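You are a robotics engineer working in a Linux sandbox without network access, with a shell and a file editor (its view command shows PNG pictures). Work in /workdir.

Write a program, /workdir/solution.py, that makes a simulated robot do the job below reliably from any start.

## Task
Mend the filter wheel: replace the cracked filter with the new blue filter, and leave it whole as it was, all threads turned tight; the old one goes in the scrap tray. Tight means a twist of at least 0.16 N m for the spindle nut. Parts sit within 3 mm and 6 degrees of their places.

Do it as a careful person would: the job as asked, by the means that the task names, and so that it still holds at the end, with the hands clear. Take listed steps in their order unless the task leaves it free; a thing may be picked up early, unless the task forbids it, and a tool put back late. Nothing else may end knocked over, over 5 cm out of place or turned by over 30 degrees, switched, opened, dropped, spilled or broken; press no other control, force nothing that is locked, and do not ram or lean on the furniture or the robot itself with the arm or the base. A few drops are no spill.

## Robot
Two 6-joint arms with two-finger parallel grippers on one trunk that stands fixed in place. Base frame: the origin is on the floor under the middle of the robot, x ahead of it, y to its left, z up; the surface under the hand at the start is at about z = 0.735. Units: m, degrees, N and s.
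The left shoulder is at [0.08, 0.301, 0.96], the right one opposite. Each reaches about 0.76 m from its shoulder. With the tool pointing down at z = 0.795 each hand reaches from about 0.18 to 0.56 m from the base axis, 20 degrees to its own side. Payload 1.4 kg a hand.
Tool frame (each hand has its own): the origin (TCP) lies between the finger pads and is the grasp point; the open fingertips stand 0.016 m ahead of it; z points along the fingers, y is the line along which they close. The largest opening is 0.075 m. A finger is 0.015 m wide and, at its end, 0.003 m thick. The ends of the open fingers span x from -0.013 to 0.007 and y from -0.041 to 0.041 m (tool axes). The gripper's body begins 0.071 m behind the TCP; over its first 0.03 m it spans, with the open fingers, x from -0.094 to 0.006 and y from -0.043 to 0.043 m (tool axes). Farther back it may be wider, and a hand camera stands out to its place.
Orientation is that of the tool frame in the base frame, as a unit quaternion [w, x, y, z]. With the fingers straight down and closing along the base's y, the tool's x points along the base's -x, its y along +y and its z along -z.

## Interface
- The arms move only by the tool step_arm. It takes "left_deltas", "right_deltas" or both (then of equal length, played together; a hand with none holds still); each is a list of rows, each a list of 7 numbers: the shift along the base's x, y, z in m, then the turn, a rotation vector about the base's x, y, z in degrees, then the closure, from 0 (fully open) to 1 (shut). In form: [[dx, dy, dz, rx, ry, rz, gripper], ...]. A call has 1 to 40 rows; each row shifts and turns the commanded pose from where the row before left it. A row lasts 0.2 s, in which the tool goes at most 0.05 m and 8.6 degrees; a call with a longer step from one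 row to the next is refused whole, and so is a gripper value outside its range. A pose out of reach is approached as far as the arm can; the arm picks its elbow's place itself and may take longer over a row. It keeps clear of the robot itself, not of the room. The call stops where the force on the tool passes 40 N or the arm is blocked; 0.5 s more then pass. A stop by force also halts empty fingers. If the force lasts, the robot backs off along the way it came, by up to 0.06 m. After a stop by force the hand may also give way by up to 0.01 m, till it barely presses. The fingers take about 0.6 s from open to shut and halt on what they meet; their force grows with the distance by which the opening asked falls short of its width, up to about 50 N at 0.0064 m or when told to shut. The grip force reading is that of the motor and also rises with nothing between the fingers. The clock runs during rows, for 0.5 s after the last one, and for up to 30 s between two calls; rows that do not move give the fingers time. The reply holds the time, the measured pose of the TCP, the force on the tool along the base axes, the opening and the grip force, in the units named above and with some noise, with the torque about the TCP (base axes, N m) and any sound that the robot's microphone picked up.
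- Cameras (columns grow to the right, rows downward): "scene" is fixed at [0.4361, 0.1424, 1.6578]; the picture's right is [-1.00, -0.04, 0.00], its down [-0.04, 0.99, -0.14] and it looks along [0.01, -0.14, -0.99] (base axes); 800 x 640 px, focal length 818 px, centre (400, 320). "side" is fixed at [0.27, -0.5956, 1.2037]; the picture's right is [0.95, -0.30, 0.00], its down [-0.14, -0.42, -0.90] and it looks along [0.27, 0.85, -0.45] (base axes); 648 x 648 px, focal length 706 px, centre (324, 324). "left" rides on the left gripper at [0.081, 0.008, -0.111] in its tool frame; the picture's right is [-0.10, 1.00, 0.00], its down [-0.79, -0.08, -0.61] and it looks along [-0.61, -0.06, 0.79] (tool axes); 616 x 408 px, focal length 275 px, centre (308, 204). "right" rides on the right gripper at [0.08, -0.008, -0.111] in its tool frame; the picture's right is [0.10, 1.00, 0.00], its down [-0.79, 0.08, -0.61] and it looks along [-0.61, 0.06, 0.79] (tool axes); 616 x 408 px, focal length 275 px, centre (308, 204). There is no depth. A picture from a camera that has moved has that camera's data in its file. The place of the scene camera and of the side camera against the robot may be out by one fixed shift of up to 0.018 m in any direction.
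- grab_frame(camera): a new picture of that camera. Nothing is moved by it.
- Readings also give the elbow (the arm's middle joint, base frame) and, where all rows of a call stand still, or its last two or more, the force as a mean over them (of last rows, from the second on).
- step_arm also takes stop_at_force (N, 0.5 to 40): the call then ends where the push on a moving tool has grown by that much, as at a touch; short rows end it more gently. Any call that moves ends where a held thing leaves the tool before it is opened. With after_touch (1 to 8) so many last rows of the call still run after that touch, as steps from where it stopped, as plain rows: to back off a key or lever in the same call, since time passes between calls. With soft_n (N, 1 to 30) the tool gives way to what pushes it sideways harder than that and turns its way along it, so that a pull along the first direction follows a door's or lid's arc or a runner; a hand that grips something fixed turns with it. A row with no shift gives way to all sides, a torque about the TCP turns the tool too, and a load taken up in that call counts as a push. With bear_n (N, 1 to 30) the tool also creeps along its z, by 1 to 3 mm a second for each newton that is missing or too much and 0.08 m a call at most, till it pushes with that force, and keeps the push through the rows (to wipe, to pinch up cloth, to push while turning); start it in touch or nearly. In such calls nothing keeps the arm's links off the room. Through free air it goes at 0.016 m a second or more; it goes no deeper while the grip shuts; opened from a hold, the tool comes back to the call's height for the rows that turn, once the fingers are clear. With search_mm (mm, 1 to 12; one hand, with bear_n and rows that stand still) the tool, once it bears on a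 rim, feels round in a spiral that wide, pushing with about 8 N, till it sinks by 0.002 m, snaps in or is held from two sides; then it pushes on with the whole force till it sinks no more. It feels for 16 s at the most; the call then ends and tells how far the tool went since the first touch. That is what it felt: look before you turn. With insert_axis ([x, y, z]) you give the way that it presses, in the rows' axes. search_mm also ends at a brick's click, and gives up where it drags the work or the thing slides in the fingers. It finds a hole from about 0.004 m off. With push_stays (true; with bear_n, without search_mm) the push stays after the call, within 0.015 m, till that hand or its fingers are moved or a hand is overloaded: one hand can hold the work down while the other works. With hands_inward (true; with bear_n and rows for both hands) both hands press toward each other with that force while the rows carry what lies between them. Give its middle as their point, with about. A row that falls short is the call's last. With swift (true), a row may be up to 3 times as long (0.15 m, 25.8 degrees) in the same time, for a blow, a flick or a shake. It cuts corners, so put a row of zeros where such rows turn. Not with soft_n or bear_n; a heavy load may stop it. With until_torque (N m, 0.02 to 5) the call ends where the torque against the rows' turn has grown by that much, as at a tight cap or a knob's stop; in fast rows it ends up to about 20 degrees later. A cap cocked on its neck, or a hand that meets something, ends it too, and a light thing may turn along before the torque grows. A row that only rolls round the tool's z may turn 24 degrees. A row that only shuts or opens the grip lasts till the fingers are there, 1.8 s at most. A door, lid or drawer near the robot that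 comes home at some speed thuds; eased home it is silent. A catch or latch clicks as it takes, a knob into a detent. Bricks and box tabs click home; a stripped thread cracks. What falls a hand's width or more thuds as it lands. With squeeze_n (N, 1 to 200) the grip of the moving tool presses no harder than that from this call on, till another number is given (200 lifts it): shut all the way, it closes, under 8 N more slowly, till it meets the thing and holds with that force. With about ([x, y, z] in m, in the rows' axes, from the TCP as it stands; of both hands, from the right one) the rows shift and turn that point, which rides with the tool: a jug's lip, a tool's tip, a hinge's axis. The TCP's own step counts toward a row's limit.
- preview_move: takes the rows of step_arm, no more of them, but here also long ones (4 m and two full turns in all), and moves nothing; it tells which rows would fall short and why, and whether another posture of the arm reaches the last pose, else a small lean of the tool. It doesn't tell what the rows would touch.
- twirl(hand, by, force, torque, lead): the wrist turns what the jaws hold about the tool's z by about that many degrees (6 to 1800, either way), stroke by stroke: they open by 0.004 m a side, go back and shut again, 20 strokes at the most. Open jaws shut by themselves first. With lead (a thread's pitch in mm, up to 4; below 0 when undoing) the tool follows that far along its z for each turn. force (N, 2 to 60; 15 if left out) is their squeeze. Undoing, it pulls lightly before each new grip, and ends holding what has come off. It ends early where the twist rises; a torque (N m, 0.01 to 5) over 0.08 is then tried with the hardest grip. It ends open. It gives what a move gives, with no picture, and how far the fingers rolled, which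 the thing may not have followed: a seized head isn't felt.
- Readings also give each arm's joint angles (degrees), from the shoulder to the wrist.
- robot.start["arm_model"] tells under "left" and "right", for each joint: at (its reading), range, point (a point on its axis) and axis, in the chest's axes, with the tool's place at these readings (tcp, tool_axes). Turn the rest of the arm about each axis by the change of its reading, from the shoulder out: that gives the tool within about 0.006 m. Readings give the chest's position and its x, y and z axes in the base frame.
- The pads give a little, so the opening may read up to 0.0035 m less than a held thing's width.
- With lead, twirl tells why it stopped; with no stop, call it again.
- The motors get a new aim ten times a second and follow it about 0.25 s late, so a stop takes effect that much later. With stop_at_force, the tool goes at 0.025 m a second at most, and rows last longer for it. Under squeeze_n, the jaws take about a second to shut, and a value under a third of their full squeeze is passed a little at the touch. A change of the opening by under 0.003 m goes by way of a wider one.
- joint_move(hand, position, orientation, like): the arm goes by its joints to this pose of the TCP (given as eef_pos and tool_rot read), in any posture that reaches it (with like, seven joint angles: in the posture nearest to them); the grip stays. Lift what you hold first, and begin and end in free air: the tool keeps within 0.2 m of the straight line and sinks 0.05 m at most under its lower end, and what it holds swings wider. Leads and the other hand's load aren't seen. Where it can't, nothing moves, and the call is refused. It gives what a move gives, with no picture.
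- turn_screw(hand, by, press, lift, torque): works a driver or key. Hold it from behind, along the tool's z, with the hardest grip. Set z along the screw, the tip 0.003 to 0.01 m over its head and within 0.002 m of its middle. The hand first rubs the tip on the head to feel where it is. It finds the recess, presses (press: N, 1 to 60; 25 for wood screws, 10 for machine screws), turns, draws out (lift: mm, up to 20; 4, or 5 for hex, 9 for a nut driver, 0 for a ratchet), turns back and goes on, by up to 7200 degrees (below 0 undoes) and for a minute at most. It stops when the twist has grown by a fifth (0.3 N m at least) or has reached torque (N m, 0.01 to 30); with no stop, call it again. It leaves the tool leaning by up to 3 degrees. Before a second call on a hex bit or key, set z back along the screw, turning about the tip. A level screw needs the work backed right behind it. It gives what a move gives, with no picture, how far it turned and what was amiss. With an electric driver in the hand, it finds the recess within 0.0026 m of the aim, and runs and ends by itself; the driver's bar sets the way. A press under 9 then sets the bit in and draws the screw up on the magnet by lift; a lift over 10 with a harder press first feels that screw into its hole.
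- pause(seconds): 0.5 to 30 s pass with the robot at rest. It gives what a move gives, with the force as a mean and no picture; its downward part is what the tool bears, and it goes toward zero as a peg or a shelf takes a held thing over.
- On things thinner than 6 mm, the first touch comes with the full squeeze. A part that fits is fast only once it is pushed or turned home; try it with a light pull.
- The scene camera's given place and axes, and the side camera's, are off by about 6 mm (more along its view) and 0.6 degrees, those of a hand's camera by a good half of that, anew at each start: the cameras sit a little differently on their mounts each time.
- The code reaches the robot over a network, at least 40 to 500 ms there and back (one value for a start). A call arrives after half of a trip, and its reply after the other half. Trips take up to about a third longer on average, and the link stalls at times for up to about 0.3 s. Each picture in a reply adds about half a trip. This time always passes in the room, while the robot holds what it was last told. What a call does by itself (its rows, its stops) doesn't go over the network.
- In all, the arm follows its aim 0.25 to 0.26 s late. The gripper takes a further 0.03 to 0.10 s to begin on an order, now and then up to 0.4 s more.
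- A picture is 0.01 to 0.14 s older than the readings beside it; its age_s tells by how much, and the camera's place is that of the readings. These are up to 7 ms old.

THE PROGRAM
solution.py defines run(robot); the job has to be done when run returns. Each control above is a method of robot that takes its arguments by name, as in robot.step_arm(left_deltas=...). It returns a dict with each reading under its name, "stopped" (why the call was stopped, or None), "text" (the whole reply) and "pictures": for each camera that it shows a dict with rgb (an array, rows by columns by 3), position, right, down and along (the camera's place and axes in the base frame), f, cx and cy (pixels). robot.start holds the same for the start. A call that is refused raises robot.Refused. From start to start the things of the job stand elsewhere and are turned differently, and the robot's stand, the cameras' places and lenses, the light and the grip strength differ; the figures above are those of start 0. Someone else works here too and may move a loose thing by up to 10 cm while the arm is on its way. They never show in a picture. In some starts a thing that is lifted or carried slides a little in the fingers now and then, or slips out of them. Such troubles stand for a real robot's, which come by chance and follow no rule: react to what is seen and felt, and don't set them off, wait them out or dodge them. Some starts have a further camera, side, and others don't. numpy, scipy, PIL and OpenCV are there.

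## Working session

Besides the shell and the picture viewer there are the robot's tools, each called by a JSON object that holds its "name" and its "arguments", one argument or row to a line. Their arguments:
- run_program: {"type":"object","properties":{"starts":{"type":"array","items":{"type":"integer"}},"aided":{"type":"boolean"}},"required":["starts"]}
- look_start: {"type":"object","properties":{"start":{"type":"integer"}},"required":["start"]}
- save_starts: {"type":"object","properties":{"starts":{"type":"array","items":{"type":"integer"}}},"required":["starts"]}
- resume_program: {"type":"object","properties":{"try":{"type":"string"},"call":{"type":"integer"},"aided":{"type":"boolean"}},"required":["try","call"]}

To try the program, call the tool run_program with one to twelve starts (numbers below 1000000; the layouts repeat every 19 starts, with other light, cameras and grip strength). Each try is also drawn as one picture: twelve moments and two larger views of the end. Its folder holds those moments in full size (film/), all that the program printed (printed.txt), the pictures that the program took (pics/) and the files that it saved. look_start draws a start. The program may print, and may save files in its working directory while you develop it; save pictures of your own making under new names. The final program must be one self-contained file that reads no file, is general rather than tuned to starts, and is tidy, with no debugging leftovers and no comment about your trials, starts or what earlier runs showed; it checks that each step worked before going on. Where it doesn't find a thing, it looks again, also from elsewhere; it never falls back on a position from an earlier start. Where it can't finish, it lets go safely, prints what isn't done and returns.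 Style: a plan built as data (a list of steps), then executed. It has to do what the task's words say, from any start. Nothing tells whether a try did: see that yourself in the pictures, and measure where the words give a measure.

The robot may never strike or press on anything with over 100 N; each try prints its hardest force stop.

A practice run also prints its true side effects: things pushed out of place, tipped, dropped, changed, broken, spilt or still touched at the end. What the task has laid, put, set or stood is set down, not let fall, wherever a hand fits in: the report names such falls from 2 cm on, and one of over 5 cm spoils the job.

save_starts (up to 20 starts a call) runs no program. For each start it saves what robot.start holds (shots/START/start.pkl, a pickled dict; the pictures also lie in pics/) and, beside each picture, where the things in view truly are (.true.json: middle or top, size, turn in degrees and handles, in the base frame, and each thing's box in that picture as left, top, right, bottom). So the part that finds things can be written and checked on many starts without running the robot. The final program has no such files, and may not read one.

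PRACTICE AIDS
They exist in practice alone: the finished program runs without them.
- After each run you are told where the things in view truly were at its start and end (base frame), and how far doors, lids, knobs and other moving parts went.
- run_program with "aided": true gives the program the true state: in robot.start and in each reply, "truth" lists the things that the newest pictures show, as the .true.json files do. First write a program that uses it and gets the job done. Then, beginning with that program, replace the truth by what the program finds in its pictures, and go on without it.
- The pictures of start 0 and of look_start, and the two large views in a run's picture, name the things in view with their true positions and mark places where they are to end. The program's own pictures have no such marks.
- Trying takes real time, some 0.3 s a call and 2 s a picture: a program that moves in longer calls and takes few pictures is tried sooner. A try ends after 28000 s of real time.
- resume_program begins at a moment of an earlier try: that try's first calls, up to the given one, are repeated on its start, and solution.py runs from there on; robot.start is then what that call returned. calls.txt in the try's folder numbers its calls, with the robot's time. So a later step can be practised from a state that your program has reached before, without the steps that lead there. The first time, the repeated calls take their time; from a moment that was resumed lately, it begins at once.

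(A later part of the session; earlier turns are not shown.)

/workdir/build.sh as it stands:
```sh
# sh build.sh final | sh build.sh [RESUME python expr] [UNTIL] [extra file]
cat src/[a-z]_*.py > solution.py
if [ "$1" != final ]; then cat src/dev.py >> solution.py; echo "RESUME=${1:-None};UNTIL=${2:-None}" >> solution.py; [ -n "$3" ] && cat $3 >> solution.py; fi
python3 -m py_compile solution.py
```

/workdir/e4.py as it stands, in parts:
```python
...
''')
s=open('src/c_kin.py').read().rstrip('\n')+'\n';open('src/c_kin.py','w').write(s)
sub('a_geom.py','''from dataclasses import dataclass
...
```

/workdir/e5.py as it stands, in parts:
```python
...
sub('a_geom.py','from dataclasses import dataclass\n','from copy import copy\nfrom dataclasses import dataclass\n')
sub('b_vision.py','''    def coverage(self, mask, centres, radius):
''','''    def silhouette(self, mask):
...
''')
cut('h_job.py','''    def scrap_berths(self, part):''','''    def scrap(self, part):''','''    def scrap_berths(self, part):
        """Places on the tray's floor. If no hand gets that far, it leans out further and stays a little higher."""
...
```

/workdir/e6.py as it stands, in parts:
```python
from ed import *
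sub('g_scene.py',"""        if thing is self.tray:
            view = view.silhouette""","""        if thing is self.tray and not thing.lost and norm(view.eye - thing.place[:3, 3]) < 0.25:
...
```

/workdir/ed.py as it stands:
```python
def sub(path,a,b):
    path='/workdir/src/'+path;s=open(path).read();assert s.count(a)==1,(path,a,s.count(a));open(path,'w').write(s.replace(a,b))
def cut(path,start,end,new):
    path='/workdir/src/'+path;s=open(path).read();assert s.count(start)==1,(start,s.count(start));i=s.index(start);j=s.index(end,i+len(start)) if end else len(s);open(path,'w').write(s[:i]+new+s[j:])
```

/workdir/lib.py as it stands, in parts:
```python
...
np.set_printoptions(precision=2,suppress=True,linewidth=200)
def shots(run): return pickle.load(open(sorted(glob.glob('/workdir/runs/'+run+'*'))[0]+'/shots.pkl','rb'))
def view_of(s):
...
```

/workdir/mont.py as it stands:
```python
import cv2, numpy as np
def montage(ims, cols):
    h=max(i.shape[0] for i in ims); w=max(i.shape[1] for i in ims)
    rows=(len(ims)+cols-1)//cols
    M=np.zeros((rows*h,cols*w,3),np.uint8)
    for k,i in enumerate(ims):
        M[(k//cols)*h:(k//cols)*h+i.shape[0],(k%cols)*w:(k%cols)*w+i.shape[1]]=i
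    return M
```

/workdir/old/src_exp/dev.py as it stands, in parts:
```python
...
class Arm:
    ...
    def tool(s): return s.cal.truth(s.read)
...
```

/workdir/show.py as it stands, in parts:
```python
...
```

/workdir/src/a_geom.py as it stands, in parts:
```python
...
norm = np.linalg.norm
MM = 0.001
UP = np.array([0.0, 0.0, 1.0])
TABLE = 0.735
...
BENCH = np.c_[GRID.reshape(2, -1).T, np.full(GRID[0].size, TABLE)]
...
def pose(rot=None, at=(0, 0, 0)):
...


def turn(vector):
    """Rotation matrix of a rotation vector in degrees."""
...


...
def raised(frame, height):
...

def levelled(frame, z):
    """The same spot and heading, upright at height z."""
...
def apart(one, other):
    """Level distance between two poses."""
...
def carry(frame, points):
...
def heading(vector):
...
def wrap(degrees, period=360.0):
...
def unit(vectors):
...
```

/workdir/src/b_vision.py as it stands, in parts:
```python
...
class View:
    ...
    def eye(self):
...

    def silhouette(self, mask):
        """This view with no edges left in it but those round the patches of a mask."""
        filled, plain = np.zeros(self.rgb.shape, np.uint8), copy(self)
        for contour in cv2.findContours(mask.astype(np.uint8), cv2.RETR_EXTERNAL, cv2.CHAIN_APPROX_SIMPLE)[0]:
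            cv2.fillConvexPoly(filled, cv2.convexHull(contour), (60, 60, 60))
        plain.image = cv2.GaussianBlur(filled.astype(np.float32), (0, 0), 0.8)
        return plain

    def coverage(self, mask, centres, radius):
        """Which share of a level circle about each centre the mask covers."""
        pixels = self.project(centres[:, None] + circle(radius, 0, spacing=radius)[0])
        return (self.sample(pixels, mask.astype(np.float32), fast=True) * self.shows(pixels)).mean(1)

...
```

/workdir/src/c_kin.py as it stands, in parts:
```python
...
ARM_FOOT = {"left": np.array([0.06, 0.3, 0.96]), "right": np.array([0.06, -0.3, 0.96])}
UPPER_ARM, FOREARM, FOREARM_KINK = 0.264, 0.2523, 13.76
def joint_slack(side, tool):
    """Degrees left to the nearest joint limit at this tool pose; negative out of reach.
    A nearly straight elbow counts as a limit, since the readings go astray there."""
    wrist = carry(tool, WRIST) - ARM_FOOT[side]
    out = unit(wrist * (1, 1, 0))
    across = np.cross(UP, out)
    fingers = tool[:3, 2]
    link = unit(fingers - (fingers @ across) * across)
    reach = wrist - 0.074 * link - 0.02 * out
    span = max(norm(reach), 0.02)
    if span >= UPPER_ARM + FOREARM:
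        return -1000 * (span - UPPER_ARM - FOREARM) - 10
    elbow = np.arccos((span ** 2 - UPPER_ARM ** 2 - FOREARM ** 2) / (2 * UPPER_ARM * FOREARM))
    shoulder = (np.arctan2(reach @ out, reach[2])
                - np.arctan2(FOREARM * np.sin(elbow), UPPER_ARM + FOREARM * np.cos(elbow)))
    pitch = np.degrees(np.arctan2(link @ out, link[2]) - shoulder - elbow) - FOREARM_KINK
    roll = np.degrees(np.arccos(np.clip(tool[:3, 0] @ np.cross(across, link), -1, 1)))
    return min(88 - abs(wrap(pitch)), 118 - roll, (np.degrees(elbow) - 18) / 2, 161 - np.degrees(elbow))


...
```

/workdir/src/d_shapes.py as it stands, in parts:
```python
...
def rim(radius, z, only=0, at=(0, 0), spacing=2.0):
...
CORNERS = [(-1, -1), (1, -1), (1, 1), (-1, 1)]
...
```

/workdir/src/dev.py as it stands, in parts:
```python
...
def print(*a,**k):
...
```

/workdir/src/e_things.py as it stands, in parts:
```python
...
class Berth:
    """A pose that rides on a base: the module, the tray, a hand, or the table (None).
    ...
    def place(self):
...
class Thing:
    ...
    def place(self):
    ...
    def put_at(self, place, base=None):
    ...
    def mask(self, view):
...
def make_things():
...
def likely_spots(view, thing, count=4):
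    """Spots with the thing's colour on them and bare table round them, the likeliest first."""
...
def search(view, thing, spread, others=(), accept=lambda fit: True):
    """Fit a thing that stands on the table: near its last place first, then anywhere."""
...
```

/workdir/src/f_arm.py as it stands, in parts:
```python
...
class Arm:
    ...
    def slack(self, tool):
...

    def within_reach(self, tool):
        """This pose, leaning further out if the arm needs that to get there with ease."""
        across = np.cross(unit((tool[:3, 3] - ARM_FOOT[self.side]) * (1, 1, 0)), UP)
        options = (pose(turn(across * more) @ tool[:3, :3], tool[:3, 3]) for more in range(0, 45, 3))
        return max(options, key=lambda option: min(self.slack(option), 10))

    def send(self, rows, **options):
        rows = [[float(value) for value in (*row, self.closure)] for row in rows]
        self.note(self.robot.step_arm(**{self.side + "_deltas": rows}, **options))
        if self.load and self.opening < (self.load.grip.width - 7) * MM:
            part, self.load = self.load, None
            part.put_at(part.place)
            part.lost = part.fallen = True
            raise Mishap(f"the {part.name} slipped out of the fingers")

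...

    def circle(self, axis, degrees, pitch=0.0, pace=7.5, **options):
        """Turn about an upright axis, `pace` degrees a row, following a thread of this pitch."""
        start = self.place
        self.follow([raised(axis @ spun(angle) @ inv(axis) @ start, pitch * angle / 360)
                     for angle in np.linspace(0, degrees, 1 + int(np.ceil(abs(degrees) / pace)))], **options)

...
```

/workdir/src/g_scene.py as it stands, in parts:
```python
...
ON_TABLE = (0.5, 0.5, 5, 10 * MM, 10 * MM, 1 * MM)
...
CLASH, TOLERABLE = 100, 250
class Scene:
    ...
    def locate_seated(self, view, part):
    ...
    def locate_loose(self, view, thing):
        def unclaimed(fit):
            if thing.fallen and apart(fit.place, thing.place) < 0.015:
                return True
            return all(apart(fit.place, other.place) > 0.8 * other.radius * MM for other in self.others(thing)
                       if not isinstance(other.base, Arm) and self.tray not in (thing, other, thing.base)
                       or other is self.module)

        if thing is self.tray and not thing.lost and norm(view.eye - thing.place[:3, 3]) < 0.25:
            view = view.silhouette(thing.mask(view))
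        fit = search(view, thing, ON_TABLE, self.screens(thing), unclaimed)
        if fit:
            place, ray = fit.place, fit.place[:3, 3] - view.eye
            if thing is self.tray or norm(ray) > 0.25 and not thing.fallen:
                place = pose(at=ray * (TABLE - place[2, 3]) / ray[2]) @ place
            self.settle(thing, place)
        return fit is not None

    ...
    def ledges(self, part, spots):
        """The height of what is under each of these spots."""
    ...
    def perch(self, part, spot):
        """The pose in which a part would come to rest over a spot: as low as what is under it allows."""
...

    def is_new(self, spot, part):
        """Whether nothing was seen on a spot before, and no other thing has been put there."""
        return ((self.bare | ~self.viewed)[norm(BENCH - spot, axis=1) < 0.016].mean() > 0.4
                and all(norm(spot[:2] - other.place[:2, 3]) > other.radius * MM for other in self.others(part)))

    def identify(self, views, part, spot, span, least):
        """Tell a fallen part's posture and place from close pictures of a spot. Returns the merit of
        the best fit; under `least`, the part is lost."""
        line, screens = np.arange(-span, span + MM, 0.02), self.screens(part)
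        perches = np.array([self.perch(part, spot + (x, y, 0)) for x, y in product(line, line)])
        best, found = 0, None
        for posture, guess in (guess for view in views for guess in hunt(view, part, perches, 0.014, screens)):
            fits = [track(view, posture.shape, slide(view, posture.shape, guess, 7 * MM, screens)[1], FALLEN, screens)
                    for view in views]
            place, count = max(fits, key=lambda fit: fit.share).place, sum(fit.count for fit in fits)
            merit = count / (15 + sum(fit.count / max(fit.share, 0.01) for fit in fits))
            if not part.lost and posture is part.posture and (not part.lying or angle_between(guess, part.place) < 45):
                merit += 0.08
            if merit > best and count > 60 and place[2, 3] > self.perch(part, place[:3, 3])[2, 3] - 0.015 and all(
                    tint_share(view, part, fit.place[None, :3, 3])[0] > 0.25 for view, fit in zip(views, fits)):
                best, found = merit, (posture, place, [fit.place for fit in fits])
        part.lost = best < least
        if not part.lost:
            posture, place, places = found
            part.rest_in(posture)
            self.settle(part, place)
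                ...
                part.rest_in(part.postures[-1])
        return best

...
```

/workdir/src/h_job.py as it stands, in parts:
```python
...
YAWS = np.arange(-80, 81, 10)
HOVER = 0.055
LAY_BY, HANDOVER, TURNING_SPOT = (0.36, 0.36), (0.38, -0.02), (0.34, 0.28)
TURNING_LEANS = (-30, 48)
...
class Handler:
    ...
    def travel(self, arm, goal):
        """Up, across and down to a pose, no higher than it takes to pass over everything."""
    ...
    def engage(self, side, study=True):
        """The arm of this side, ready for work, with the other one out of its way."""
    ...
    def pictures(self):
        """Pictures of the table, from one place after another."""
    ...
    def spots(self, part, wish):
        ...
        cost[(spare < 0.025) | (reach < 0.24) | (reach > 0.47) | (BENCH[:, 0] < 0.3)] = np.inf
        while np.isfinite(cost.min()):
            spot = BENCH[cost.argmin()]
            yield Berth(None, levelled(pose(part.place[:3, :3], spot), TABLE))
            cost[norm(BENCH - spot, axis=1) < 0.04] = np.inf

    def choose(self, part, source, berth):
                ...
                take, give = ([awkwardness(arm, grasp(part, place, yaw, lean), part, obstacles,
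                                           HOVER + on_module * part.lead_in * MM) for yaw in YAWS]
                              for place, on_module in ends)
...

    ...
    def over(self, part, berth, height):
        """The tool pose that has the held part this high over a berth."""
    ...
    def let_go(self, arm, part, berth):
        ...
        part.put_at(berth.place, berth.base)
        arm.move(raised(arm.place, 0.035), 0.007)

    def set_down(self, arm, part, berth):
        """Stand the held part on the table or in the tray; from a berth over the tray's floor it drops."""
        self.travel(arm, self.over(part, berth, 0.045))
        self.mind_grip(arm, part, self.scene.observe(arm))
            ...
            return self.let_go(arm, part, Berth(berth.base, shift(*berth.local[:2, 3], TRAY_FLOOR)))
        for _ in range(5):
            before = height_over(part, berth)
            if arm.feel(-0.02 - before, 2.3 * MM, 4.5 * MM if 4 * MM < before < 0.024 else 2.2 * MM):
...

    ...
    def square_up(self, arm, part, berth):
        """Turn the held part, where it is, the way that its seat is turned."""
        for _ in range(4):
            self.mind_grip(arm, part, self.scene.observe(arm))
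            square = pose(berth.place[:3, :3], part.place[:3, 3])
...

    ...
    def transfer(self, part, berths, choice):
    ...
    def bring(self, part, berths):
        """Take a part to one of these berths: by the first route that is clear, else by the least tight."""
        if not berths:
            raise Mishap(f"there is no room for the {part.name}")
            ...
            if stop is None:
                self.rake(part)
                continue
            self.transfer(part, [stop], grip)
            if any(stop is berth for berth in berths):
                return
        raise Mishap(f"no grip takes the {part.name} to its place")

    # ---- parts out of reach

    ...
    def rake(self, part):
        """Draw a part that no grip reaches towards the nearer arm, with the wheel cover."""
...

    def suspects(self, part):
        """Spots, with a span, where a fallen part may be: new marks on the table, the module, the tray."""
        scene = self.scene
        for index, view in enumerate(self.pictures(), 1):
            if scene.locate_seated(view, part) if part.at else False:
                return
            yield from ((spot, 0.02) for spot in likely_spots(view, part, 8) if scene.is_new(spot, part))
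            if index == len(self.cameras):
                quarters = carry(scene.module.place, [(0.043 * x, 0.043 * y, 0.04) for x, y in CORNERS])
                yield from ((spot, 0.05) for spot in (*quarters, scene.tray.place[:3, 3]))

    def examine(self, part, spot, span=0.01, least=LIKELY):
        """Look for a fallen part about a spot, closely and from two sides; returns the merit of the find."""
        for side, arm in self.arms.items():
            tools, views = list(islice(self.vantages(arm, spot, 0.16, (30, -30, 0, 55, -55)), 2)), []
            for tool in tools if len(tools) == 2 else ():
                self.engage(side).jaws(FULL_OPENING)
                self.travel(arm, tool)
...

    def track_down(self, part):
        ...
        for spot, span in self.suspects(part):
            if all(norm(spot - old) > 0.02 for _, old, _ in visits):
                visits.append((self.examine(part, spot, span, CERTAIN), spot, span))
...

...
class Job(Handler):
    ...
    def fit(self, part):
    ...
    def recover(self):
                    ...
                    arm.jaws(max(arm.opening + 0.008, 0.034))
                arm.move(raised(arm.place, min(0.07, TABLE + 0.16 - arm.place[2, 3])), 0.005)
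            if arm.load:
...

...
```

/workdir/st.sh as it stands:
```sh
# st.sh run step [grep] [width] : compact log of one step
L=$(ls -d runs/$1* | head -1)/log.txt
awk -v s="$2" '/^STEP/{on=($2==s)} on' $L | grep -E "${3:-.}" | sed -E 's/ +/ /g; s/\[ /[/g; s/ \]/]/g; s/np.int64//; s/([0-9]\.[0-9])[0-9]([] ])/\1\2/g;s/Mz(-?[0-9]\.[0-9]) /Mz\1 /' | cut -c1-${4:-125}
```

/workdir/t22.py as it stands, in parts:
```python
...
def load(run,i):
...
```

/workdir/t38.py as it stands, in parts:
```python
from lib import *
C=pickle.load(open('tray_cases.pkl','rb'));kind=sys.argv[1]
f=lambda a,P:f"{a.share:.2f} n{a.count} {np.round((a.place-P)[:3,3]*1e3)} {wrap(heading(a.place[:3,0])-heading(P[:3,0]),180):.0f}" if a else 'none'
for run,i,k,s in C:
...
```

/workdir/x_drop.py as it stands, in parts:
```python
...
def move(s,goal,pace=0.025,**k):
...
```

```bash
cd /workdir && python3 show.py 049_start332 84,85,99,100 0 0 616 408 1 2; sh st.sh 049_start332 6 "travel|look#.*(set_down|pictures)|scrap tray|PRINT|recover|choose" 170 | tail -32
```

```text
 choose cracked filter [0.3 -0.0]->[0.6 -0.0]: (np.float64(10.688973148030627), ('right', (30), 51)) 2.5s
 361 t482 l travel n20 cmd[-109.3 428.8 186.7] got[-108.3 438.3 188.7] at[-250.7 230.3 247.5] y0 l0 F[0. -0.1 0.9] Mz0.0 w33.6
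 367 t490 r travel n21 cmd[145.8 500.7 -34.4] got[141.6 501.4 -33.3] at[-108.5 -110.5 211.2] y47 l28 F[5. 5. 2.5] Mz-0.0 w74.3
 369 t493 r travel n7 cmd[77.0 -128.4 16.2] got[81.8 -127.6 17.5] at[-30.6 -236.3 228.7] y82 l36 F[2. 1.8 1.4] Mz-0.0 w74.3
 371 t495 r travel n4 cmd[-59.0 69.1 -11.3] got[-58.8 72.0 -11.9] at[-90.0 -167.0 217.9] y62 l32 F[7.4 4. 1.6] Mz0.0 w74.3
 374 t498 r travel n7 cmd[-54.5 -46.5 -139.3] got[-56.4 -47.4 -135.8] at[-147.5 -214.2 81.2] y30 l51 F[-0.4 -0.4 2.3] Mz0.0 w34.1
 389 t511 r travel n13 cmd[302.0 -35.1 30.7] got[299.1 -41.9 27.2] at[148.2 -251.4 73.2] y30 l52 F[-9.4 -2.3 1.2] Mz-0.0 w23.6
 390 look#84 right set_down
 391 look#85 right set_down
 scrap tray NOT FOUND [0.44, 0.57, 0.58, 0.57, 0.57, 0.59, 0.43, 0.4]
 392 look#86 right set_down
 scrap tray NOT FOUND [0.43, 0.56, 0.57, 0.57, 0.56, 0.56, 0.56, 0.5]
PRINT scrap cracked filter: the scrap tray is not where it was
 393 t518 r recover n14 cmd[-1.0 -0.3 70.0] got[0.4 1.5 67.0] at[148.7 -249.8 140.2] y30 l52 F[3.5 0.3 0.2] Mz-0.0 w23.6
 394 t522 r travel n13 cmd[-298.4 28.8 -76.5] got[-299.0 33.2 -71.4] at[-150.2 -216.5 68.7] y31 l52 F[1.1 0.8 2.] Mz-0.0 w23.6
 395 look#87 right set_down
 418 t545 r travel n18 cmd[-104.7 -394.3 187.4] got[-105.6 -395.5 187.3] at[-253.9 -611.6 245.2] y-0 l0 F[-2.5 0.6 -2.5] Mz-0.0 w34.0
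 419 look#89 scene pictures
 scrap tray share0.7 n89 tries2 d[1.4 -1.7 -2.6] turn[-0.2 0.1 -0.1]
 choose cracked filter [0.6 -0.0]->[0.6 -0.0]: (np.float64(306.09527880131714), ('right', (20), 51)) 2.7s
 choose cracked filter [0.6 -0.0]->[0.6 -0.0]: (np.float64(24.95190572281137), ('right', (40), 51)) 3.9s
 choose cracked filter [0.3 -0.0]->[0.6 -0.0]: (np.float64(157.07915046121988), ('right', (20), 51)) 4.2s
 choose cracked filter [0.3 -0.0]->[0.6 -0.0]: (np.float64(16.41372446086124), ('right', (40), 51)) 4.8s
 421 t556 r travel n18 cmd[108.9 394.5 -165.] got[106.9 395.4 -163.9] at[-146.7 -216.2 81.6] y40 l51 F[-3.7 -2.8 2.1] Mz-0.0 w34.0
 438 t570 r travel n12 cmd[287.9 -42.0 31.9] got[286.4 -47.2 28.7] at[138.2 -263.7 74.0] y39 l52 F[-10.7 -3.1 1.3] Mz-0.0 w23.6
 439 look#98 right set_down
 440 look#99 right set_down
 scrap tray share0.7 n88 tries2 d[-2.7 -6.3 -2.7] turn[-0.3 -0.9 -0.9]
PRINT scrap cracked filter: the cracked filter is not where it was
 468 t597 r recover n15 cmd[-0.9 -0.2 70.1] got[-1.8 -0.4 69.1] at[129.9 -272.9 132.2] y40 l53 F[-0.4 0.2 -0.7] Mz0.0 w41.3
 469 t602 r travel n21 cmd[-383.3 -341.6 109.3] got[-381.0 -336.5 114.4] at[-251.1 -609.5 246.6] y-0 l0 F[2.4 -1.4 -0.8] Mz-0.0 w41.3
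 470 look#102 scene pictures
```

View /workdir/v/a.png

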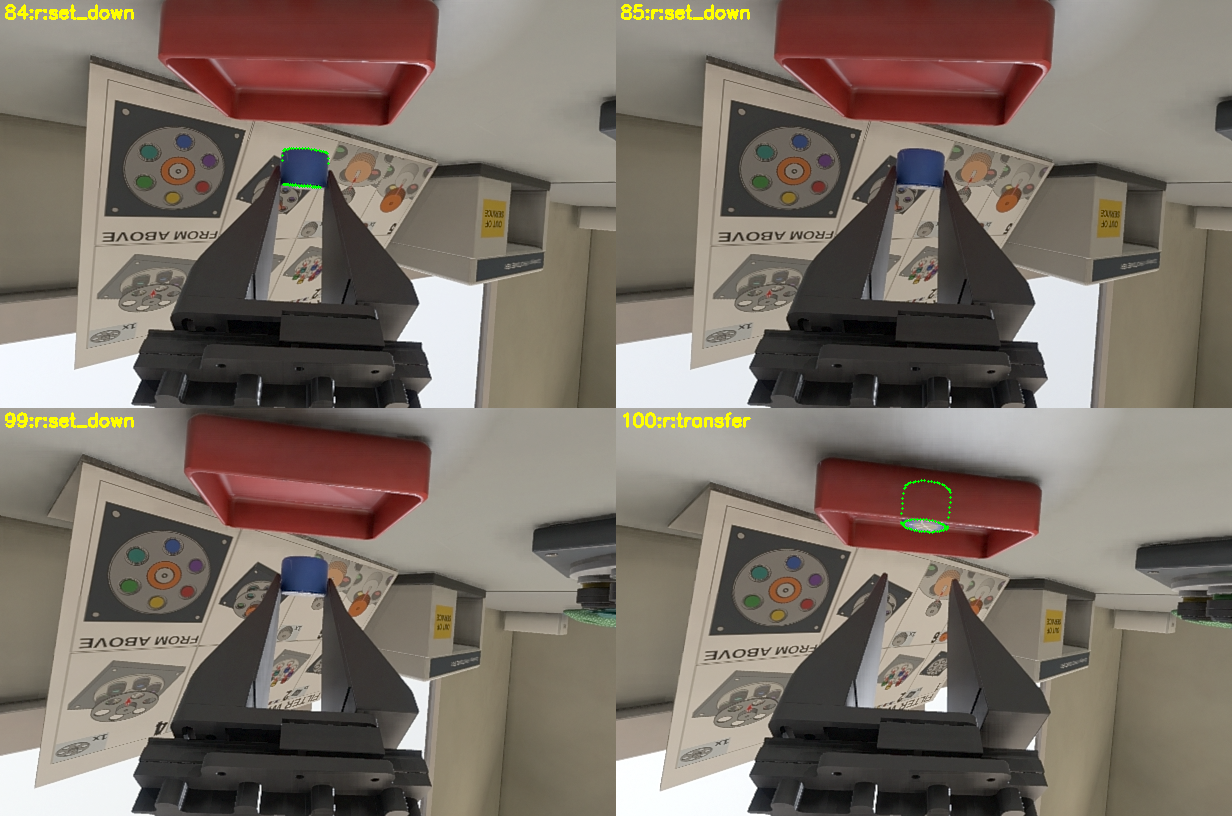

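```bash
cd /workdir && cat > t45.py <<'EOF'
from lib import *
def cutout(v,mask):
    filled=np.zeros(v.rgb.shape,np.uint8);p=copy(v)
    for c in cv2.findContours(mask.astype(np.uint8),cv2.RETR_EXTERNAL,cv2.CHAIN_APPROX_SIMPLE)[0]: cv2.fillConvexPoly(filled,cv2.convexHull(c),(1,1,1))
    p.image=cv2.GaussianBlur((filled*(v.rgb+40.0)).astype(np.float32),(0,0),0.7)
    return p
C=[(run,i,s,s['tray0']) for run,i,k,s in pickle.load(open('tray_cases.pkl','rb')) if k=='near' and s['tray0'] is not None]
for run in sorted(glob.glob('runs/049_*')):
    S=pickle.load(open(run+'/shots.pkl','rb'));T0=[s['places']['scrap tray'][0] for s in S if s['step']==6][0]
    for i,s in enumerate(S):
        if s['step']==6 and s['tag'][2:]=='set_down' and S[i-1]['tag']==s['tag'] and apart(T0,s['tool'])<0.06: C.append((run[5:],i,s,T0))
f=lambda a,P:f"{a.share:.2f} n{a.count} {np.round((a.place-P)[:3,3]*1e3)} {wrap(heading(a.place[:3,0])-heading(P[:3,0]),180):.0f}" if a else 'none'
for run,i,s,T in C:
    v=view_of(s);t=make_things()['scrap tray'];t.put_at(T);m=t.mask(v)
    print(f"{run:13}{i:4} {f(search(v.silhouette(m),t,ON_TABLE),T):32}| {f(search(cutout(v,m),t,ON_TABLE),T)}",flush=True)
EOF
python3 t45.py
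```

```text
037_start0     91 0.79 n85 [-2. -3.  4.] 0        | 0.78 n84 [-2. -3.  4.] 0
037_start10   101 0.77 n75 [-5. -5. -1.] -1       | 0.84 n81 [-5. -5. -1.] -1
037_start11   127 0.96 n104 [-0. -1.  2.] -1      | 0.98 n106 [-1. -1.  2.] -1
037_start12   101 0.64 n65 [-16.  -4.  -2.] 1     | 0.84 n84 [-16.  -4.  -2.] 1
037_start13   128 0.91 n102 [-3. -5.  1.] 1       | 0.87 n102 [-1. -3.  0.] 1
037_start14   113 0.84 n92 [-1. -3.  2.] -0       | 0.85 n94 [-1. -3.  2.] -0
037_start15    74 0.88 n97 [-0. -4.  2.] 0        | 0.83 n93 [ 2. -3. -2.] 1
037_start16    88 0.95 n108 [ 1. -2. -1.] -0      | 0.95 n108 [ 1. -1. -0.] -0
037_start62   115 0.73 n79 [-5. -5.  4.] 0        | 0.96 n103 [-4. -2. -0.] 0
037_start7     82 0.83 n86 [0. 2. 2.] 1           | 0.83 n85 [1. 2. 2.] 1
039_start201  101 1.00 n90 [ -0. -13.  -4.] -1    | 0.83 n75 [ -2. -12.  -4.] -3
043_start202  103 0.73 n79 [-5. -2. -2.] 1        | 0.75 n81 [-5. -2. -2.] 1
043_start212   95 0.92 n110 [-6. -5. -0.] -1      | 0.77 n92 [-4. -4. -1.] -0
043_start213   96 0.80 n76 [-9. -8.  3.] 0        | 0.79 n76 [-2. -3. -4.] -1
043_start214   89 0.98 n79 [-10.  -6.   0.] 0     | 0.96 n78 [-10.  -6.   0.] 0
043_start215  111 0.88 n83 [-3. -5. -4.] -0       | 0.75 n76 [ 3. -0. -8.] -0
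043_start216   83 0.86 n96 [-1. -1.  6.] 0        | 0.86 n96 [-1. -1.  6.] 0
043_start217   94 1.00 n89 [-8. -3. -4.] 0        | 0.99 n88 [-9. -3. -4.] 0
043_start218  103 0.82 n98 [-2. -0.  3.] 0        | 0.82 n99 [-2. -0.  3.] 0
043_start221   99 0.76 n83 [-6. -2.  2.] 0        | 0.75 n80 [-1. -2.  2.] 0
043_start222   85 0.95 n104 [-3. -7.  2.] 1       | 0.79 n93 [ 0. -4.  2.] 0
044_start239   20 1.00 n86 [ 0. -3. -1.] -1       | 1.00 n86 [ 0. -3. -1.] -1
047_start258  100 0.94 n91 [-1. -1. -3.] -1       | 0.95 n92 [-1. -1. -3.] -1
047_start258  101 0.87 n68 [-2.  6.  1.] -2       | 0.91 n71 [-3.  5.  2.] -1
047_start258  111 1.00 n75 [ 2.  1. -3.] -1       | 1.00 n75 [ 2.  1. -3.] -1
047_start277  104 0.95 n91 [-1.  1. -2.] -0       | 0.97 n93 [-1.  1. -2.] -0
047_start300   67 0.83 n92 [-0.  2.  1.] -0       | 0.87 n97 [-0.  1.  1.] -0
047_start301   82 0.89 n101 [ 1. -0.  0.] -1      | 0.89 n102 [1. 0. 0.] -1
047_start302   69 0.89 n100 [-1. -1.  3.] -0      | 0.86 n96 [-1. -1.  3.] -0
047_start303   96 0.85 n79 [-5. -6. -5.] 1        | 0.88 n88 [  2.   0. -11.] 1
047_start304   92 0.80 n83 [-6. -3.  3.] -0       | 0.81 n84 [-6. -3.  3.] -0
047_start305   96 0.78 n89 [-8. -3. -2.] -0       | 0.82 n93 [-8. -4. -2.] -0
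047_start306   75 0.87 n93 [-1. -5.  3.] 1        | 0.87 n93 [-1. -5.  3.] 1
047_start307   94 0.80 n91 [-2.  7. -2.] 1        | 0.80 n91 [-2.  7. -2.] 1
047_start308   94 0.84 n84 [-5. -5.  4.] 1        | 0.73 n75 [-1.  0. -3.] -0
047_start309   98 0.96 n77 [-13.  -7.   0.] 0     | 0.95 n76 [-13.  -7.   0.] 0
049_start258  108 0.97 n103 [-2.  5. -1.] -1      | 0.97 n103 [-3.  4. -1.] -1
049_start310  110 0.81 n66 [-21.  -9. -17.] 0     | 0.94 n76 [-21.  -9. -17.] 0
049_start310  120 0.82 n89 [-6. -5.  2.] 0        | 0.82 n89 [-6. -5.  2.] 0
049_start310  130 0.70 n74 [-6. -6.  1.] 0        | 0.74 n84 [ 3.  3. -5.] -0
049_start311   80 0.86 n89 [-1.  1.  2.] 0        | 0.85 n89 [-0.  1.  3.] 0
049_start312   86 0.99 n88 [-10.  -7.  -4.] -0    | 0.98 n87 [-11.  -7.  -4.] -0
049_start313   96 0.86 n77 [-1. -6. -3.] 0        | 0.88 n79 [-1. -6. -3.] 0
049_start314   89 0.89 n80 [-6. -5. -1.] -0       | 0.88 n85 [ 2. -0. -9.] -1
049_start315  106 0.98 n113 [ 1.  4. -2.] -1      | 0.97 n112 [ 1.  4. -2.] -1
049_start316  100 0.76 n74 [-5. -3. -1.] 1        | 0.76 n74 [-5. -3. -1.] 1
049_start317   84 0.80 n84 [-1. -5. -3.] -1       | 0.70 n66 [-4. -9. -2.] -1
049_start318   72 0.92 n102 [ 0. -1.  1.] -0      | 0.97 n108 [ 0. -1.  1.] -0
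049_start332   85 none                            | 0.70 n78 [ 4. -3. -3.] -0
049_start332   86 none                            | 0.76 n70 [ 3. -4. -2.] -0
049_start332   99 0.75 n88 [-2. -8. -3.] -1       | 0.78 n92 [-2. -8. -3.] -1
049_start334  111 0.99 n119 [-3. -1. -2.] -0      | 0.99 n119 [-3. -1. -2.] -0
```

```bash
cd /workdir && cat > e7.py <<'EOF'
from ed import *
cut('b_vision.py','    def silhouette(self, mask):','    def coverage(',
'''    def cut_out(self, mask):
        """This view with all blacked out but the hulls of a mask's patches."""
        kept, plain = np.zeros(self.rgb.shape, np.uint8), copy(self)
        for contour in cv2.findContours(mask.astype(np.uint8), cv2.RETR_EXTERNAL, cv2.CHAIN_APPROX_SIMPLE)[0]:
            cv2.fillConvexPoly(kept, cv2.convexHull(contour), (1, 1, 1))
        plain.image = cv2.GaussianBlur(kept * (self.rgb.astype(np.float32) + 40), (0, 0), 0.7)
        return plain

''')
sub('g_scene.py','view.silhouette(','view.cut_out(')
sub('c_kin.py','''        return -1000 * (span - UPPER_ARM - FOREARM) - 10
''','''        return -1000 * (span - UPPER_ARM - FOREARM) - 37
''')
sub('c_kin.py','''    return min(88 - abs(wrap(pitch)), 118 - roll, (np.degrees(elbow) - 18) / 2, 161 - np.degrees(elbow))
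''','''    bend = np.degrees(elbow)
    return min(88 - abs(wrap(pitch)), 118 - roll, 1.5 * bend - 37, (bend - 18) / 2, 161 - bend)
''')
cut('f_arm.py','    def within_reach(self, tool):','    def send(',
'''    def within_reach(self, tool, slack=10):
        """This pose, leaning further out if the arm needs that to get there with so much slack."""
        across = np.cross(unit((tool[:3, 3] - ARM_FOOT[self.side]) * (1, 1, 0)), UP)
        options = {more: pose(turn(across * more) @ tool[:3, :3], tool[:3, 3]) for more in range(0, 45, 3)}
        return options[max(options, key=lambda more: min(self.slack(options[more]), slack) - more / 5)]

''')
sub('f_arm.py','''    def circle(self, axis''','''    def rise(self, height, pace):
        self.move(self.within_reach(raised(self.place, height), slack=2), pace)

    def circle(self, axis''')
sub('h_job.py','HOVER = 0.055\n','HOVER, HEADROOM = 0.055, 0.04\n')
sub('h_job.py','HOVER + on_module * part.lead_in * MM','HEADROOM + on_module * part.lead_in * MM')
sub('h_job.py','arm.move(raised(arm.place, 0.035), 0.007)','arm.rise(0.035, 0.007)')
sub('h_job.py','arm.move(raised(arm.place, min(0.07, TABLE + 0.16 - arm.place[2, 3])), 0.005)','arm.rise(min(0.07, TABLE + 0.16 - arm.place[2, 3]), 0.005)')
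sub('h_job.py','self.travel(arm, self.over(part, berth, 0.045))','self.travel(arm, arm.within_reach(self.over(part, berth, 0.045), slack=2))')
sub('h_job.py','''        for _ in range(4):
            least, stop, grip = TOLERABLE, None, None''','''        for _ in range(5):
            least, stop, grip = TOLERABLE, None, None''')
sub('h_job.py','''                self.rake(part)
                continue
            self.transfer(part, [stop], grip)
            if any(stop is berth for berth in berths):
                return
''','''                self.rake(part)
            elif not self.arms[grip[0]].aligned:
                self.engage(grip[0])
            else:
                self.transfer(part, [stop], grip)
                if any(stop is berth for berth in berths):
                    return
''')
sub('h_job.py','''by the first route that is clear, else by the least tight."""''','''by the first route that is clear, else by the least tight.
        An arm's reach is known only once it is calibrated, so the choice is then made anew."""''')
sub('h_job.py','''        while np.isfinite(cost.min()):
            spot = BENCH[cost.argmin()]
            yield Berth(None, levelled(pose(part.place[:3, :3], spot), TABLE))''','''        facing = np.eye(3) if part.lying else part.place[:3, :3]
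        while np.isfinite(cost.min()):
            spot = BENCH[cost.argmin()]
            yield Berth(None, levelled(pose(facing, spot), TABLE))''')
cut('h_job.py','    def suspects(self, part):','    def examine(',
'''    def suspects(self, part):
        """Spots, with a span, where a fallen part may be: new marks on the table, what is under
        its last place, the module and the tray."""
        scene = self.scene
        nooks = [*carry(scene.module.place, [(0.043 * x, 0.043 * y, 0.04) for x, y in CORNERS])]
        nooks += [] if scene.tray.lost else [scene.tray.place[:3, 3]]
        for index, view in enumerate(self.pictures(), 1):
            if part.at and scene.locate_seated(view, part):
                return
            yield from ((spot, 0.02) for spot in likely_spots(view, part, 8) if scene.is_new(spot, part))
            if part.at and index == len(self.cameras):
                last = scene.perch(part, part.place[:3, 3])[:3, 3]
                yield last, 0.03
                yield from ((spot, 0.05) for spot in nooks if norm(spot - last) < 0.16)
        yield from ((spot, 0.05) for spot in nooks)

''')
sub('h_job.py','''            if all(norm(spot - old) > 0.02 for _, old, _ in visits):''','''            if all(norm(spot - old) > 0.02 or span > wide + 0.01 for _, old, wide in visits):''')
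sub('g_scene.py','''            merit = count / (15 + sum(fit.count / max(fit.share, 0.01) for fit in fits))
''','''            merit = count / (15 + sum(max(fit.count / max(fit.share, 0.01), 35) for fit in fits))
''')
sub('g_scene.py','''            if merit > best and count > 60 and place[2, 3] > self.perch(part, place[:3, 3])[2, 3] - 0.015 and all(
''','''            if merit > best and count > 60 and self.could_rest(part, place) and all(
''')
sub('g_scene.py','''    def is_new(self, spot, part):''','''    def could_rest(self, part, place):
        """Whether a part at this place is neither sunk into what is under it, nor afloat."""
        return -0.015 < place[2, 3] - self.perch(part, place[:3, 3])[2, 3] < 0.016

    def is_new(self, spot, part):''')
EOF
python3 e7.py && sh build.sh None 1 && awk 'length>120{print FILENAME": "FNR}' src/[a-z]_*.py; python3 t43.py; cat x_drop.py; cat src/d_shapes.py | head -70
```

```text
0.45222929936305734 [0.36 0.36 0.73]
[(np.float64(0.78), 69, array([505.,  10., 777.])), (0.0, 0, array([520.,  15., 766.]))]
[(np.float64(0.6), 47, array([486.,  89., 786.])), (np.float64(0.59), 49, array([487.,  92., 787.]))]
[(np.float64(0.6), 47, array([486.,  89., 786.])), (np.float64(0.59), 49, array([487.,  92., 787.]))]
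[(np.float64(0.59), 46, array([486.,  89., 786.])), (np.float64(0.59), 49, array([487.,  92., 787.]))]
# dev: let held parts fall in mid-carry
import zlib
DROPS={}
def plan_drops(robot):
    rng=np.random.default_rng(zlib.crc32(np.asarray(robot.start['pictures']['scene']['rgb']).tobytes()))
    for step in rng.choice(DROP_STEPS,DROP_COUNT,replace=False): DROPS[int(step)]=rng.uniform(.15,.95)
    log('DROPS',DROPS)
DROP_STEPS=[2,3,4,5,6,7,8,9,10,11];DROP_COUNT=3
_move=Arm.move
def move(s,goal,pace=0.025,**k):
    if not DEV.get('planned'): DEV['planned']=True;plan_drops(s.robot)
    if s.load and DEV.get('step') in DROPS and sys._getframe(1).f_code.co_name=='travel' and apart(goal,s.place)>.05:
        share=DROPS.pop(DEV['step']);part=s.load
        _move(s,between(s.place,goal,100)[int(share*100)],pace)
        print('DROP',part.name,'at',(part.place[:3,3]-(0,0,TABLE))*1e3,'rel',_rel(part.place))
        d=unit(goal[:3,3]-s.place[:3,3])*.012;w=1-(part.grip.width+7)*MM/FULL_OPENING
        s.robot.step_arm(**{s.side+'_deltas':[[*map(float,d),0,0,0,float(w)]]*3})
        s.send([np.zeros(6)]*5)
    _move(s,goal,pace,**k)
Arm.move=move
_rescue=Handler.rescue
def rescue(s,part):
    try: _rescue(s,part)
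    finally: print('rescue ends',part.name,part.lost,part.at and (part.place[:3,3]-(0,0,TABLE))*1e3,getattr(part.base,'name',None),truth_of(part))
Handler.rescue=rescue
def truth_of(part):
    return [(t['centre'],t['tilt']) for t in DEV['truth'] if part.name.split()[-1] in t['name'] and 'module' not in t['name'] and (t['tilt']>8 or norm(np.array(t['centre'][:2])-part.place[:2,3])<.03)]


# ---------------------------------------------------------------- shapes of the parts
# Each shape stands on its own origin; sizes are in millimetres.

def rim(radius, z, only=0, at=(0, 0), spacing=2.0):
    return circle(radius * MM, z * MM, only, np.multiply(at, MM), spacing * MM)


def drum(radius, foot, top, at=(0, 0)):
    return tuple(MM * np.array([*at, radius, foot, top]))


def oblong(half_x, half_y, z, only, cut=0.0):
    """The four edges of a level rectangle, each `cut` short of the corners."""
    corners = MM * np.array([(half_x * x, half_y * y, z) for x, y in CORNERS])
    return [segment(a + unit(b - a) * cut * MM, b - unit(b - a) * cut * MM, 30, only)
            for a, b in zip(np.roll(corners, 1, 0), corners)]


def fence(half_x, half_y, radius, top):
    """A row of drums along a rectangle."""
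    return [drum(radius, 0, top, point[:2] / MM) for point in joined(oblong(half_x, half_y, 0, 0))[0]]


def ring_shape(z=0.0, at=(0, 0), spacing=2.0):
    return Shape([rim(15.65, z, NEAR, at, spacing), rim(15.75, z + 13, FAR, at, spacing),
                  rim(12.4, z + 17, BACK, at, spacing)],
                 [drum(15.75, z, z + 13, at), drum(12.9, z + 13, z + 17.4, at)],
                 [drum(15.75, z + 1, z + 12, at)])


def open_module(vacant):
    """The module without its cover, and without the filter and ring of one slot."""
    collars = [drum(13.5, 32, 36, at) for at in SLOTS]
    wheel = PLATE + Shape([rim(9.75, 55.4)], [drum(9.7, 32, 55.4), drum(3, 55.4, 103)] + collars,
                          walls=[drum(6, 55.4, 103)])
    return sum((ring_shape(43, at, 2.5) for slot, at in enumerate(SLOTS) if slot != vacant), wheel)


PITCH, THREAD, TRAY_FLOOR = 1 * MM, 6 * MM, 4 * MM
CORNERS = [(-1, -1), (1, -1), (1, 1), (-1, 1)]
SLOTS = [45 * turn(UP * angle)[:2, 0] for angle in range(30, 360, 60)]
PLATE = Shape(oblong(79.8, 79.8, 20.5, FAR) + oblong(79.25, 79.25, 1.9, NEAR) + [rim(66, 31.5)]
              + [rim(3.8, 23.4, 0, (69.07 * x, 69.07 * y)) for x, y in CORNERS],
              [drum(66, 26, 31.5)], walls=fence(70, 70, 10, 23))
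SHUT_MODULE = PLATE + Shape([rim(64.05, 59.9, FAR)] + [rim(13.37, 60, 0, at, 3) for at in SLOTS],
                            [drum(64, 55, 59.9), drum(19.5, 60, 76), drum(23, 76, 90), drum(14, 90, 115)]
                            + [drum(17, 32, 56, at) for at in SLOTS])
NUT = Shape([rim(12.1, 18.3, spacing=1.5), rim(13.05, 7.3, NEAR, spacing=1.5), rim(3.4, 18.3)],
            [drum(12.1, 7, 18.3)], [drum(13.2, 8, 16)])
PULLEY = Shape([rim(22.2, 14), rim(22.25, 0.3, NEAR), rim(3.5, 14)], [drum(22.2, 0.3, 14)],
               [drum(22.6, 1, 13)])
COVER = Shape([rim(64, 4), rim(19, 19.75), rim(18.85, 4, NEAR), rim(3.6, 20)]
              + [rim(13.37, 4, 0, at, 2.5) for at in SLOTS],
              [drum(18.85, 4, 19.75), drum(64, 0, 4)], [drum(18.85, 5, 19)])
RING = ring_shape()
FILTER = Shape([rim(11.8, 0, NEAR, spacing=1.5), rim(12.05, 17.2, FAR, spacing=1.5),
                rim(10.9, 18, NEAR, spacing=1.5)], [drum(12, 0, 17.2)], [drum(12.2, 1, 14)])
NUT_ALL_ROUND = Shape([rim(12.7, 17.6), rim(13.05, 7.05), rim(8.05, 0), rim(3.3, 17.6), rim(3.3, 0)],
                      [drum(12.5, 7, 17.6), drum(8, 0, 8)], [drum(13, 8, 16), drum(8, 0, 5.3)])
PULLEY_ALL_ROUND = Shape([rim(22.2, 14), rim(22.2, 0), rim(3.5, 14), rim(3.5, 0)], [drum(22.2, 0, 14)], PULLEY.flanks)
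RING_ALL_ROUND = Shape([rim(15.65, 0), rim(15.75, 13), rim(12.4, 17)], RING.drums, RING.flanks)
FILTER_ALL_ROUND = Shape([rim(11.8, 0), rim(12.05, 17.2)], FILTER.drums, FILTER.flanks)
TRAY = Shape(oblong(55, 41.2, 25, FAR, 8) + oblong(54, 41.2, 1, NEAR, 8), [], walls=fence(53, 39, 2.5, 25))
```

```bash
cd /workdir && cat > e8.py <<'EOF'
from ed import *
sub('g_scene.py','''        return -0.015 < place[2, 3] - self.perch(part, place[:3, 3])[2, 3] < 0.016
''','''        lowest = self.perch(part, place[:3, 3])[2, 3]
        highest = self.ledges(part, place[:3, 3] + rim(0.6 * part.radius, 0)[0]).max(initial=lowest)
        return lowest - 0.015 < place[2, 3] < highest + 0.015
''')
EOF
python3 e8.py && python3 t43.py | head -1 && sh build.sh "('049_start258',11)" 12
```

```text
0.5 [0.51 0.01 0.78]
```

{"name": "resume_program", "arguments": {
  "try": "049_start258",
  "call": 724,
  "aided": true
}}

```text
start 258: the program ran to its end; ended at 899 s after 83 calls; force stops 0; side effects: none; picture: runs/050_start258/film.png
truly, at the start (base frame, m): filter module middle [0.511, 0.062, 0.786], turned -103.0 degrees; blue filter middle [0.552, -0.119, 0.744], turned -127.0 degrees; baffle ring middle [0.468, 0.072, 0.786], turned -103.0 degrees; teal filter middle [0.481, 0.029, 0.776], turned -103.0 degrees; baffle ring middle [0.481, 0.029, 0.786], turned -103.0 degrees; green filter middle [0.525, 0.019, 0.776], turned -103.0 degrees; baffle ring middle [0.525, 0.019, 0.786], turned -103.0 degrees; yellow filter middle [0.555, 0.052, 0.776], turned -103.0 degrees; baffle ring middle [0.555, 0.052, 0.786], turned -103.0 degrees; red filter middle [0.542, 0.095, 0.776], turned -103.0 degrees; baffle ring middle [0.542, 0.095, 0.786], turned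 -103.0 degrees; purple filter middle [0.498, 0.105, 0.776], turned -103.0 degrees; baffle ring middle [0.498, 0.105, 0.786], turned -103.0 degrees; wheel cover middle [0.511, 0.062, 0.801], turned -103.0 degrees; belt pulley middle [0.511, 0.062, 0.818], turned -103.0 degrees; spindle nut middle [0.511, 0.062, 0.834], turned -103.0 degrees
truly, at the end (base frame, m): filter module middle [0.511, 0.062, 0.786], turned -103.0 degrees; blue filter middle [0.467, 0.073, 0.776], turned -129.0 degrees; baffle ring middle [0.467, 0.073, 0.786], turned -84.0 degrees; teal filter middle [0.481, 0.029, 0.776], turned -103.0 degrees; baffle ring middle [0.481, 0.029, 0.786], turned -108.0 degrees; green filter middle [0.524, 0.019, 0.776], turned -103.0 degrees; baffle ring middle [0.524, 0.02, 0.786], turned -103.0 degrees; yellow filter middle [0.551, 0.053, 0.782], turned -97.0 degrees; baffle ring middle [0.56, 0.052, 0.786], turned -95.0 degrees; red filter middle [0.542, 0.095, 0.776], turned -103.0 degrees; baffle ring middle [0.542, 0.095, 0.786], turned -103.0 degrees; purple filter middle [0.498, 0.105, 0.776], turned -103.0 degrees; baffle ring middle [0.498, 0.105, 0.786], turned -103.0 degrees; wheel cover middle [0.556, 0.028, 0.808], turned -121.0 degrees; belt pulley middle [0.511, 0.062, 0.817], turned -108.0 degrees; spindle nut middle [0.511, 0.062, 0.84], turned -26.0 degrees
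fit spindle nut: the spindle nut or its seat does not show as it should
Done t=898 calls=807 pics=25
```

```bash
cd /workdir && sh st.sh 050_start258 11 "." 150 | grep -v "feel" | head -40; python3 - <<'EOF'
import pickle
S=pickle.load(open('runs/050_start258/shots.pkl','rb'))
for i in (0,5,6): print(i,S[i]['tag'],[(t['name'],t['centre']) for t in S[i]['truth'] if 'cover' in t['name'] or 'yellow' in t['name']])
EOF
python3 show.py 050_start258 0,5,6,7 0 0 616 408 1 2
```

```text
STEP 11 fit spindle nut call 724 real 0s
 choose spindle nut [0.3 0.3]->[0.5 0.0]: (np.float64(3.565384836869969), ('left', (-10), 22)) 0.4s
 725 t820 l jaws n1 cmd[0. 0. 0.] got[-0.8 0.0 1.7] at[-2.4 -0.4 131.6] y-9 l23 F[0.5 -0.2 -0.7] Mz-0.0 w40.1
 726 t821 l travel n1 cmd[-0.0 0. 2.2] got[0.7 -0.7 2.4] at[-1.7 -1.1 134.] y-9 l23 F[-1.6 1.2 -0.2] Mz0.0 w40.1
 727 t825 l travel n14 cmd[-169.9 281.6 -0.3] got[-170.1 285.0 0.3] at[-171.9 283.9 134.3] y-10 l22 F[0.8 -0.8 -0.8] Mz0.0 w40.1
 728 t826 l travel n5 cmd[-0.0 -0.8 -60.9] got[-0.5 -1.5 -59.4] at[-172.4 282.3 74.9] y-10 l22 F[0.4 0. 2.4] Mz-0.0 w40.1
 729 look#0 left aim
 spindle nut share0.9 n90 tries1 d[2.6 2.7 0.1] turn[0.2 0.2 0.]
 730 t828 l close_in n4 cmd[3.1 3.4 -26.2] got[3.5 3.8 -27.5] at[-168.9 286.2 47.4] y-10 l22 F[0.4 -1.5 1.7] Mz0.0 w40.1
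 731 look#1 left aim
 spindle nut share0.9 n91 tries1 d[-0.3 1.3 0.4] turn[0.3 0.3 -0.]
 732 t829 l close_in n2 cmd[-0.6 0.9 -10.1] got[0.4 0.9 -10.1] at[-168.4 287.1 37.3] y-10 l22 F[-0.9 -0.7 0.3] Mz0.0 w40.1
 733 look#2 left aim
 734 t830 l close_in n3 cmd[-0.9 -0.2 -10.9] got[-0.0 -0.5 -10.7] at[-168.4 286.5 26.5] y-10 l22 F[-0.3 0.1 1.1] Mz0.0 w40.1
 735 look#3 left aim
 736 t831 l close_in n2 cmd[-1.0 -0.4 -7.1] got[-1.3 -0.2 -7.8] at[-169.7 286.3 18.6] y-10 l22 F[0.3 1.2 2.5] Mz-0.0 w40.1
 737 look#4 left aim
 738 t832 l close_in n1 cmd[0.1 -0.8 0.6] got[-0.2 -0.5 0.5] at[-169.9 285.8 19.2] y-10 l22 F[0.2 -0.3 -2.9] Mz0.0 w40.1
 739 look#5 left aim
 740 t834 l jaws n1 cmd[0. 0. 0.] got[0.5 -0.1 -0.1] at[-169.4 285.7 19.1] y-10 l22 F[2.3 0.7 -0.5] Mz-0.0 w24.3
 741 look#6 left take_hold
 fit take_hold share0.9 n57 d[0. 0.1 -0.2] turn[0.0 0.2 -0.]
 742 t836 l pick n5 cmd[0.1 0.0 20.1] got[-0.7 -0.3 19.0] at[-170.2 285.4 38.1] y-10 l22 F[0.6 -0.1 -2.6] Mz-0.0 w24.3
 743 t839 l travel n14 cmd[167.8 -282.1 114.2] got[167.0 -284.7 113.3] at[-3.2 0.7 151.4] y-10 l22 F[-7.3 5.5 -1.6] Mz-0.0 w24.3
 744 look#7 left line_up
 near NONE
 module NOT FOUND [0.42, 0.42, 0.42, 0.42, 0.42, 0.42, 0.29, 0.4]
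 belief-truth spindle nut [-0.5 -0.8 -0.4] tilt1/0.2
 fit mind_grip share0.9 n55 d[0.0 0.0 -0.0] turn[-0.0 0.0 -0.]
 745 t844 l line_up n4 cmd[0.5 -0.2 -16.6] got[0.4 0.1 -15.3] at[-2.7 0.8 136.0] y-10 l22 F[-3.9 2.2 1.2] Mz-0.0 w24.3
 746 look#8 left line_up
 near NONE
 module NOT FOUND [0.39, 0.38, 0.38, 0.33, 0.32, 0.3, 0.33, 0.2]
 belief-truth spindle nut [0.0 0.3 0.1] tilt0/0.1
 fit mind_grip share0.8 n52 d[-0.0 -0.0 0.1] turn[-0.0 -0.0 -0.]
 747 t847 l line_up n2 cmd[0.1 -0.3 -6.4] got[-0.0 -0.9 -6.0] at[-2.7 -0.0 129.9] y-10 l22 F[1.2 -0.2 0.9] Mz-0.0 w24.3
 748 look#9 left line_up
 near NONE
 module NOT FOUND [0.41, 0.4, 0.4, 0.41, 0.4, 0.4, 0.28, 0.3]
 belief-truth spindle nut [-0.0 -0.6 0.1] tilt0/0.2
0 l:aim [('yellow filter', [0.551, 0.053, 0.782]), ('wheel cover', [0.556, 0.029, 0.808])]
5 l:aim [('yellow filter', [0.551, 0.053, 0.782]), ('wheel cover', [0.556, 0.029, 0.808])]
6 l:take_hold [('yellow filter', [0.551, 0.053, 0.782]), ('wheel cover', [0.556, 0.029, 0.808])]
```

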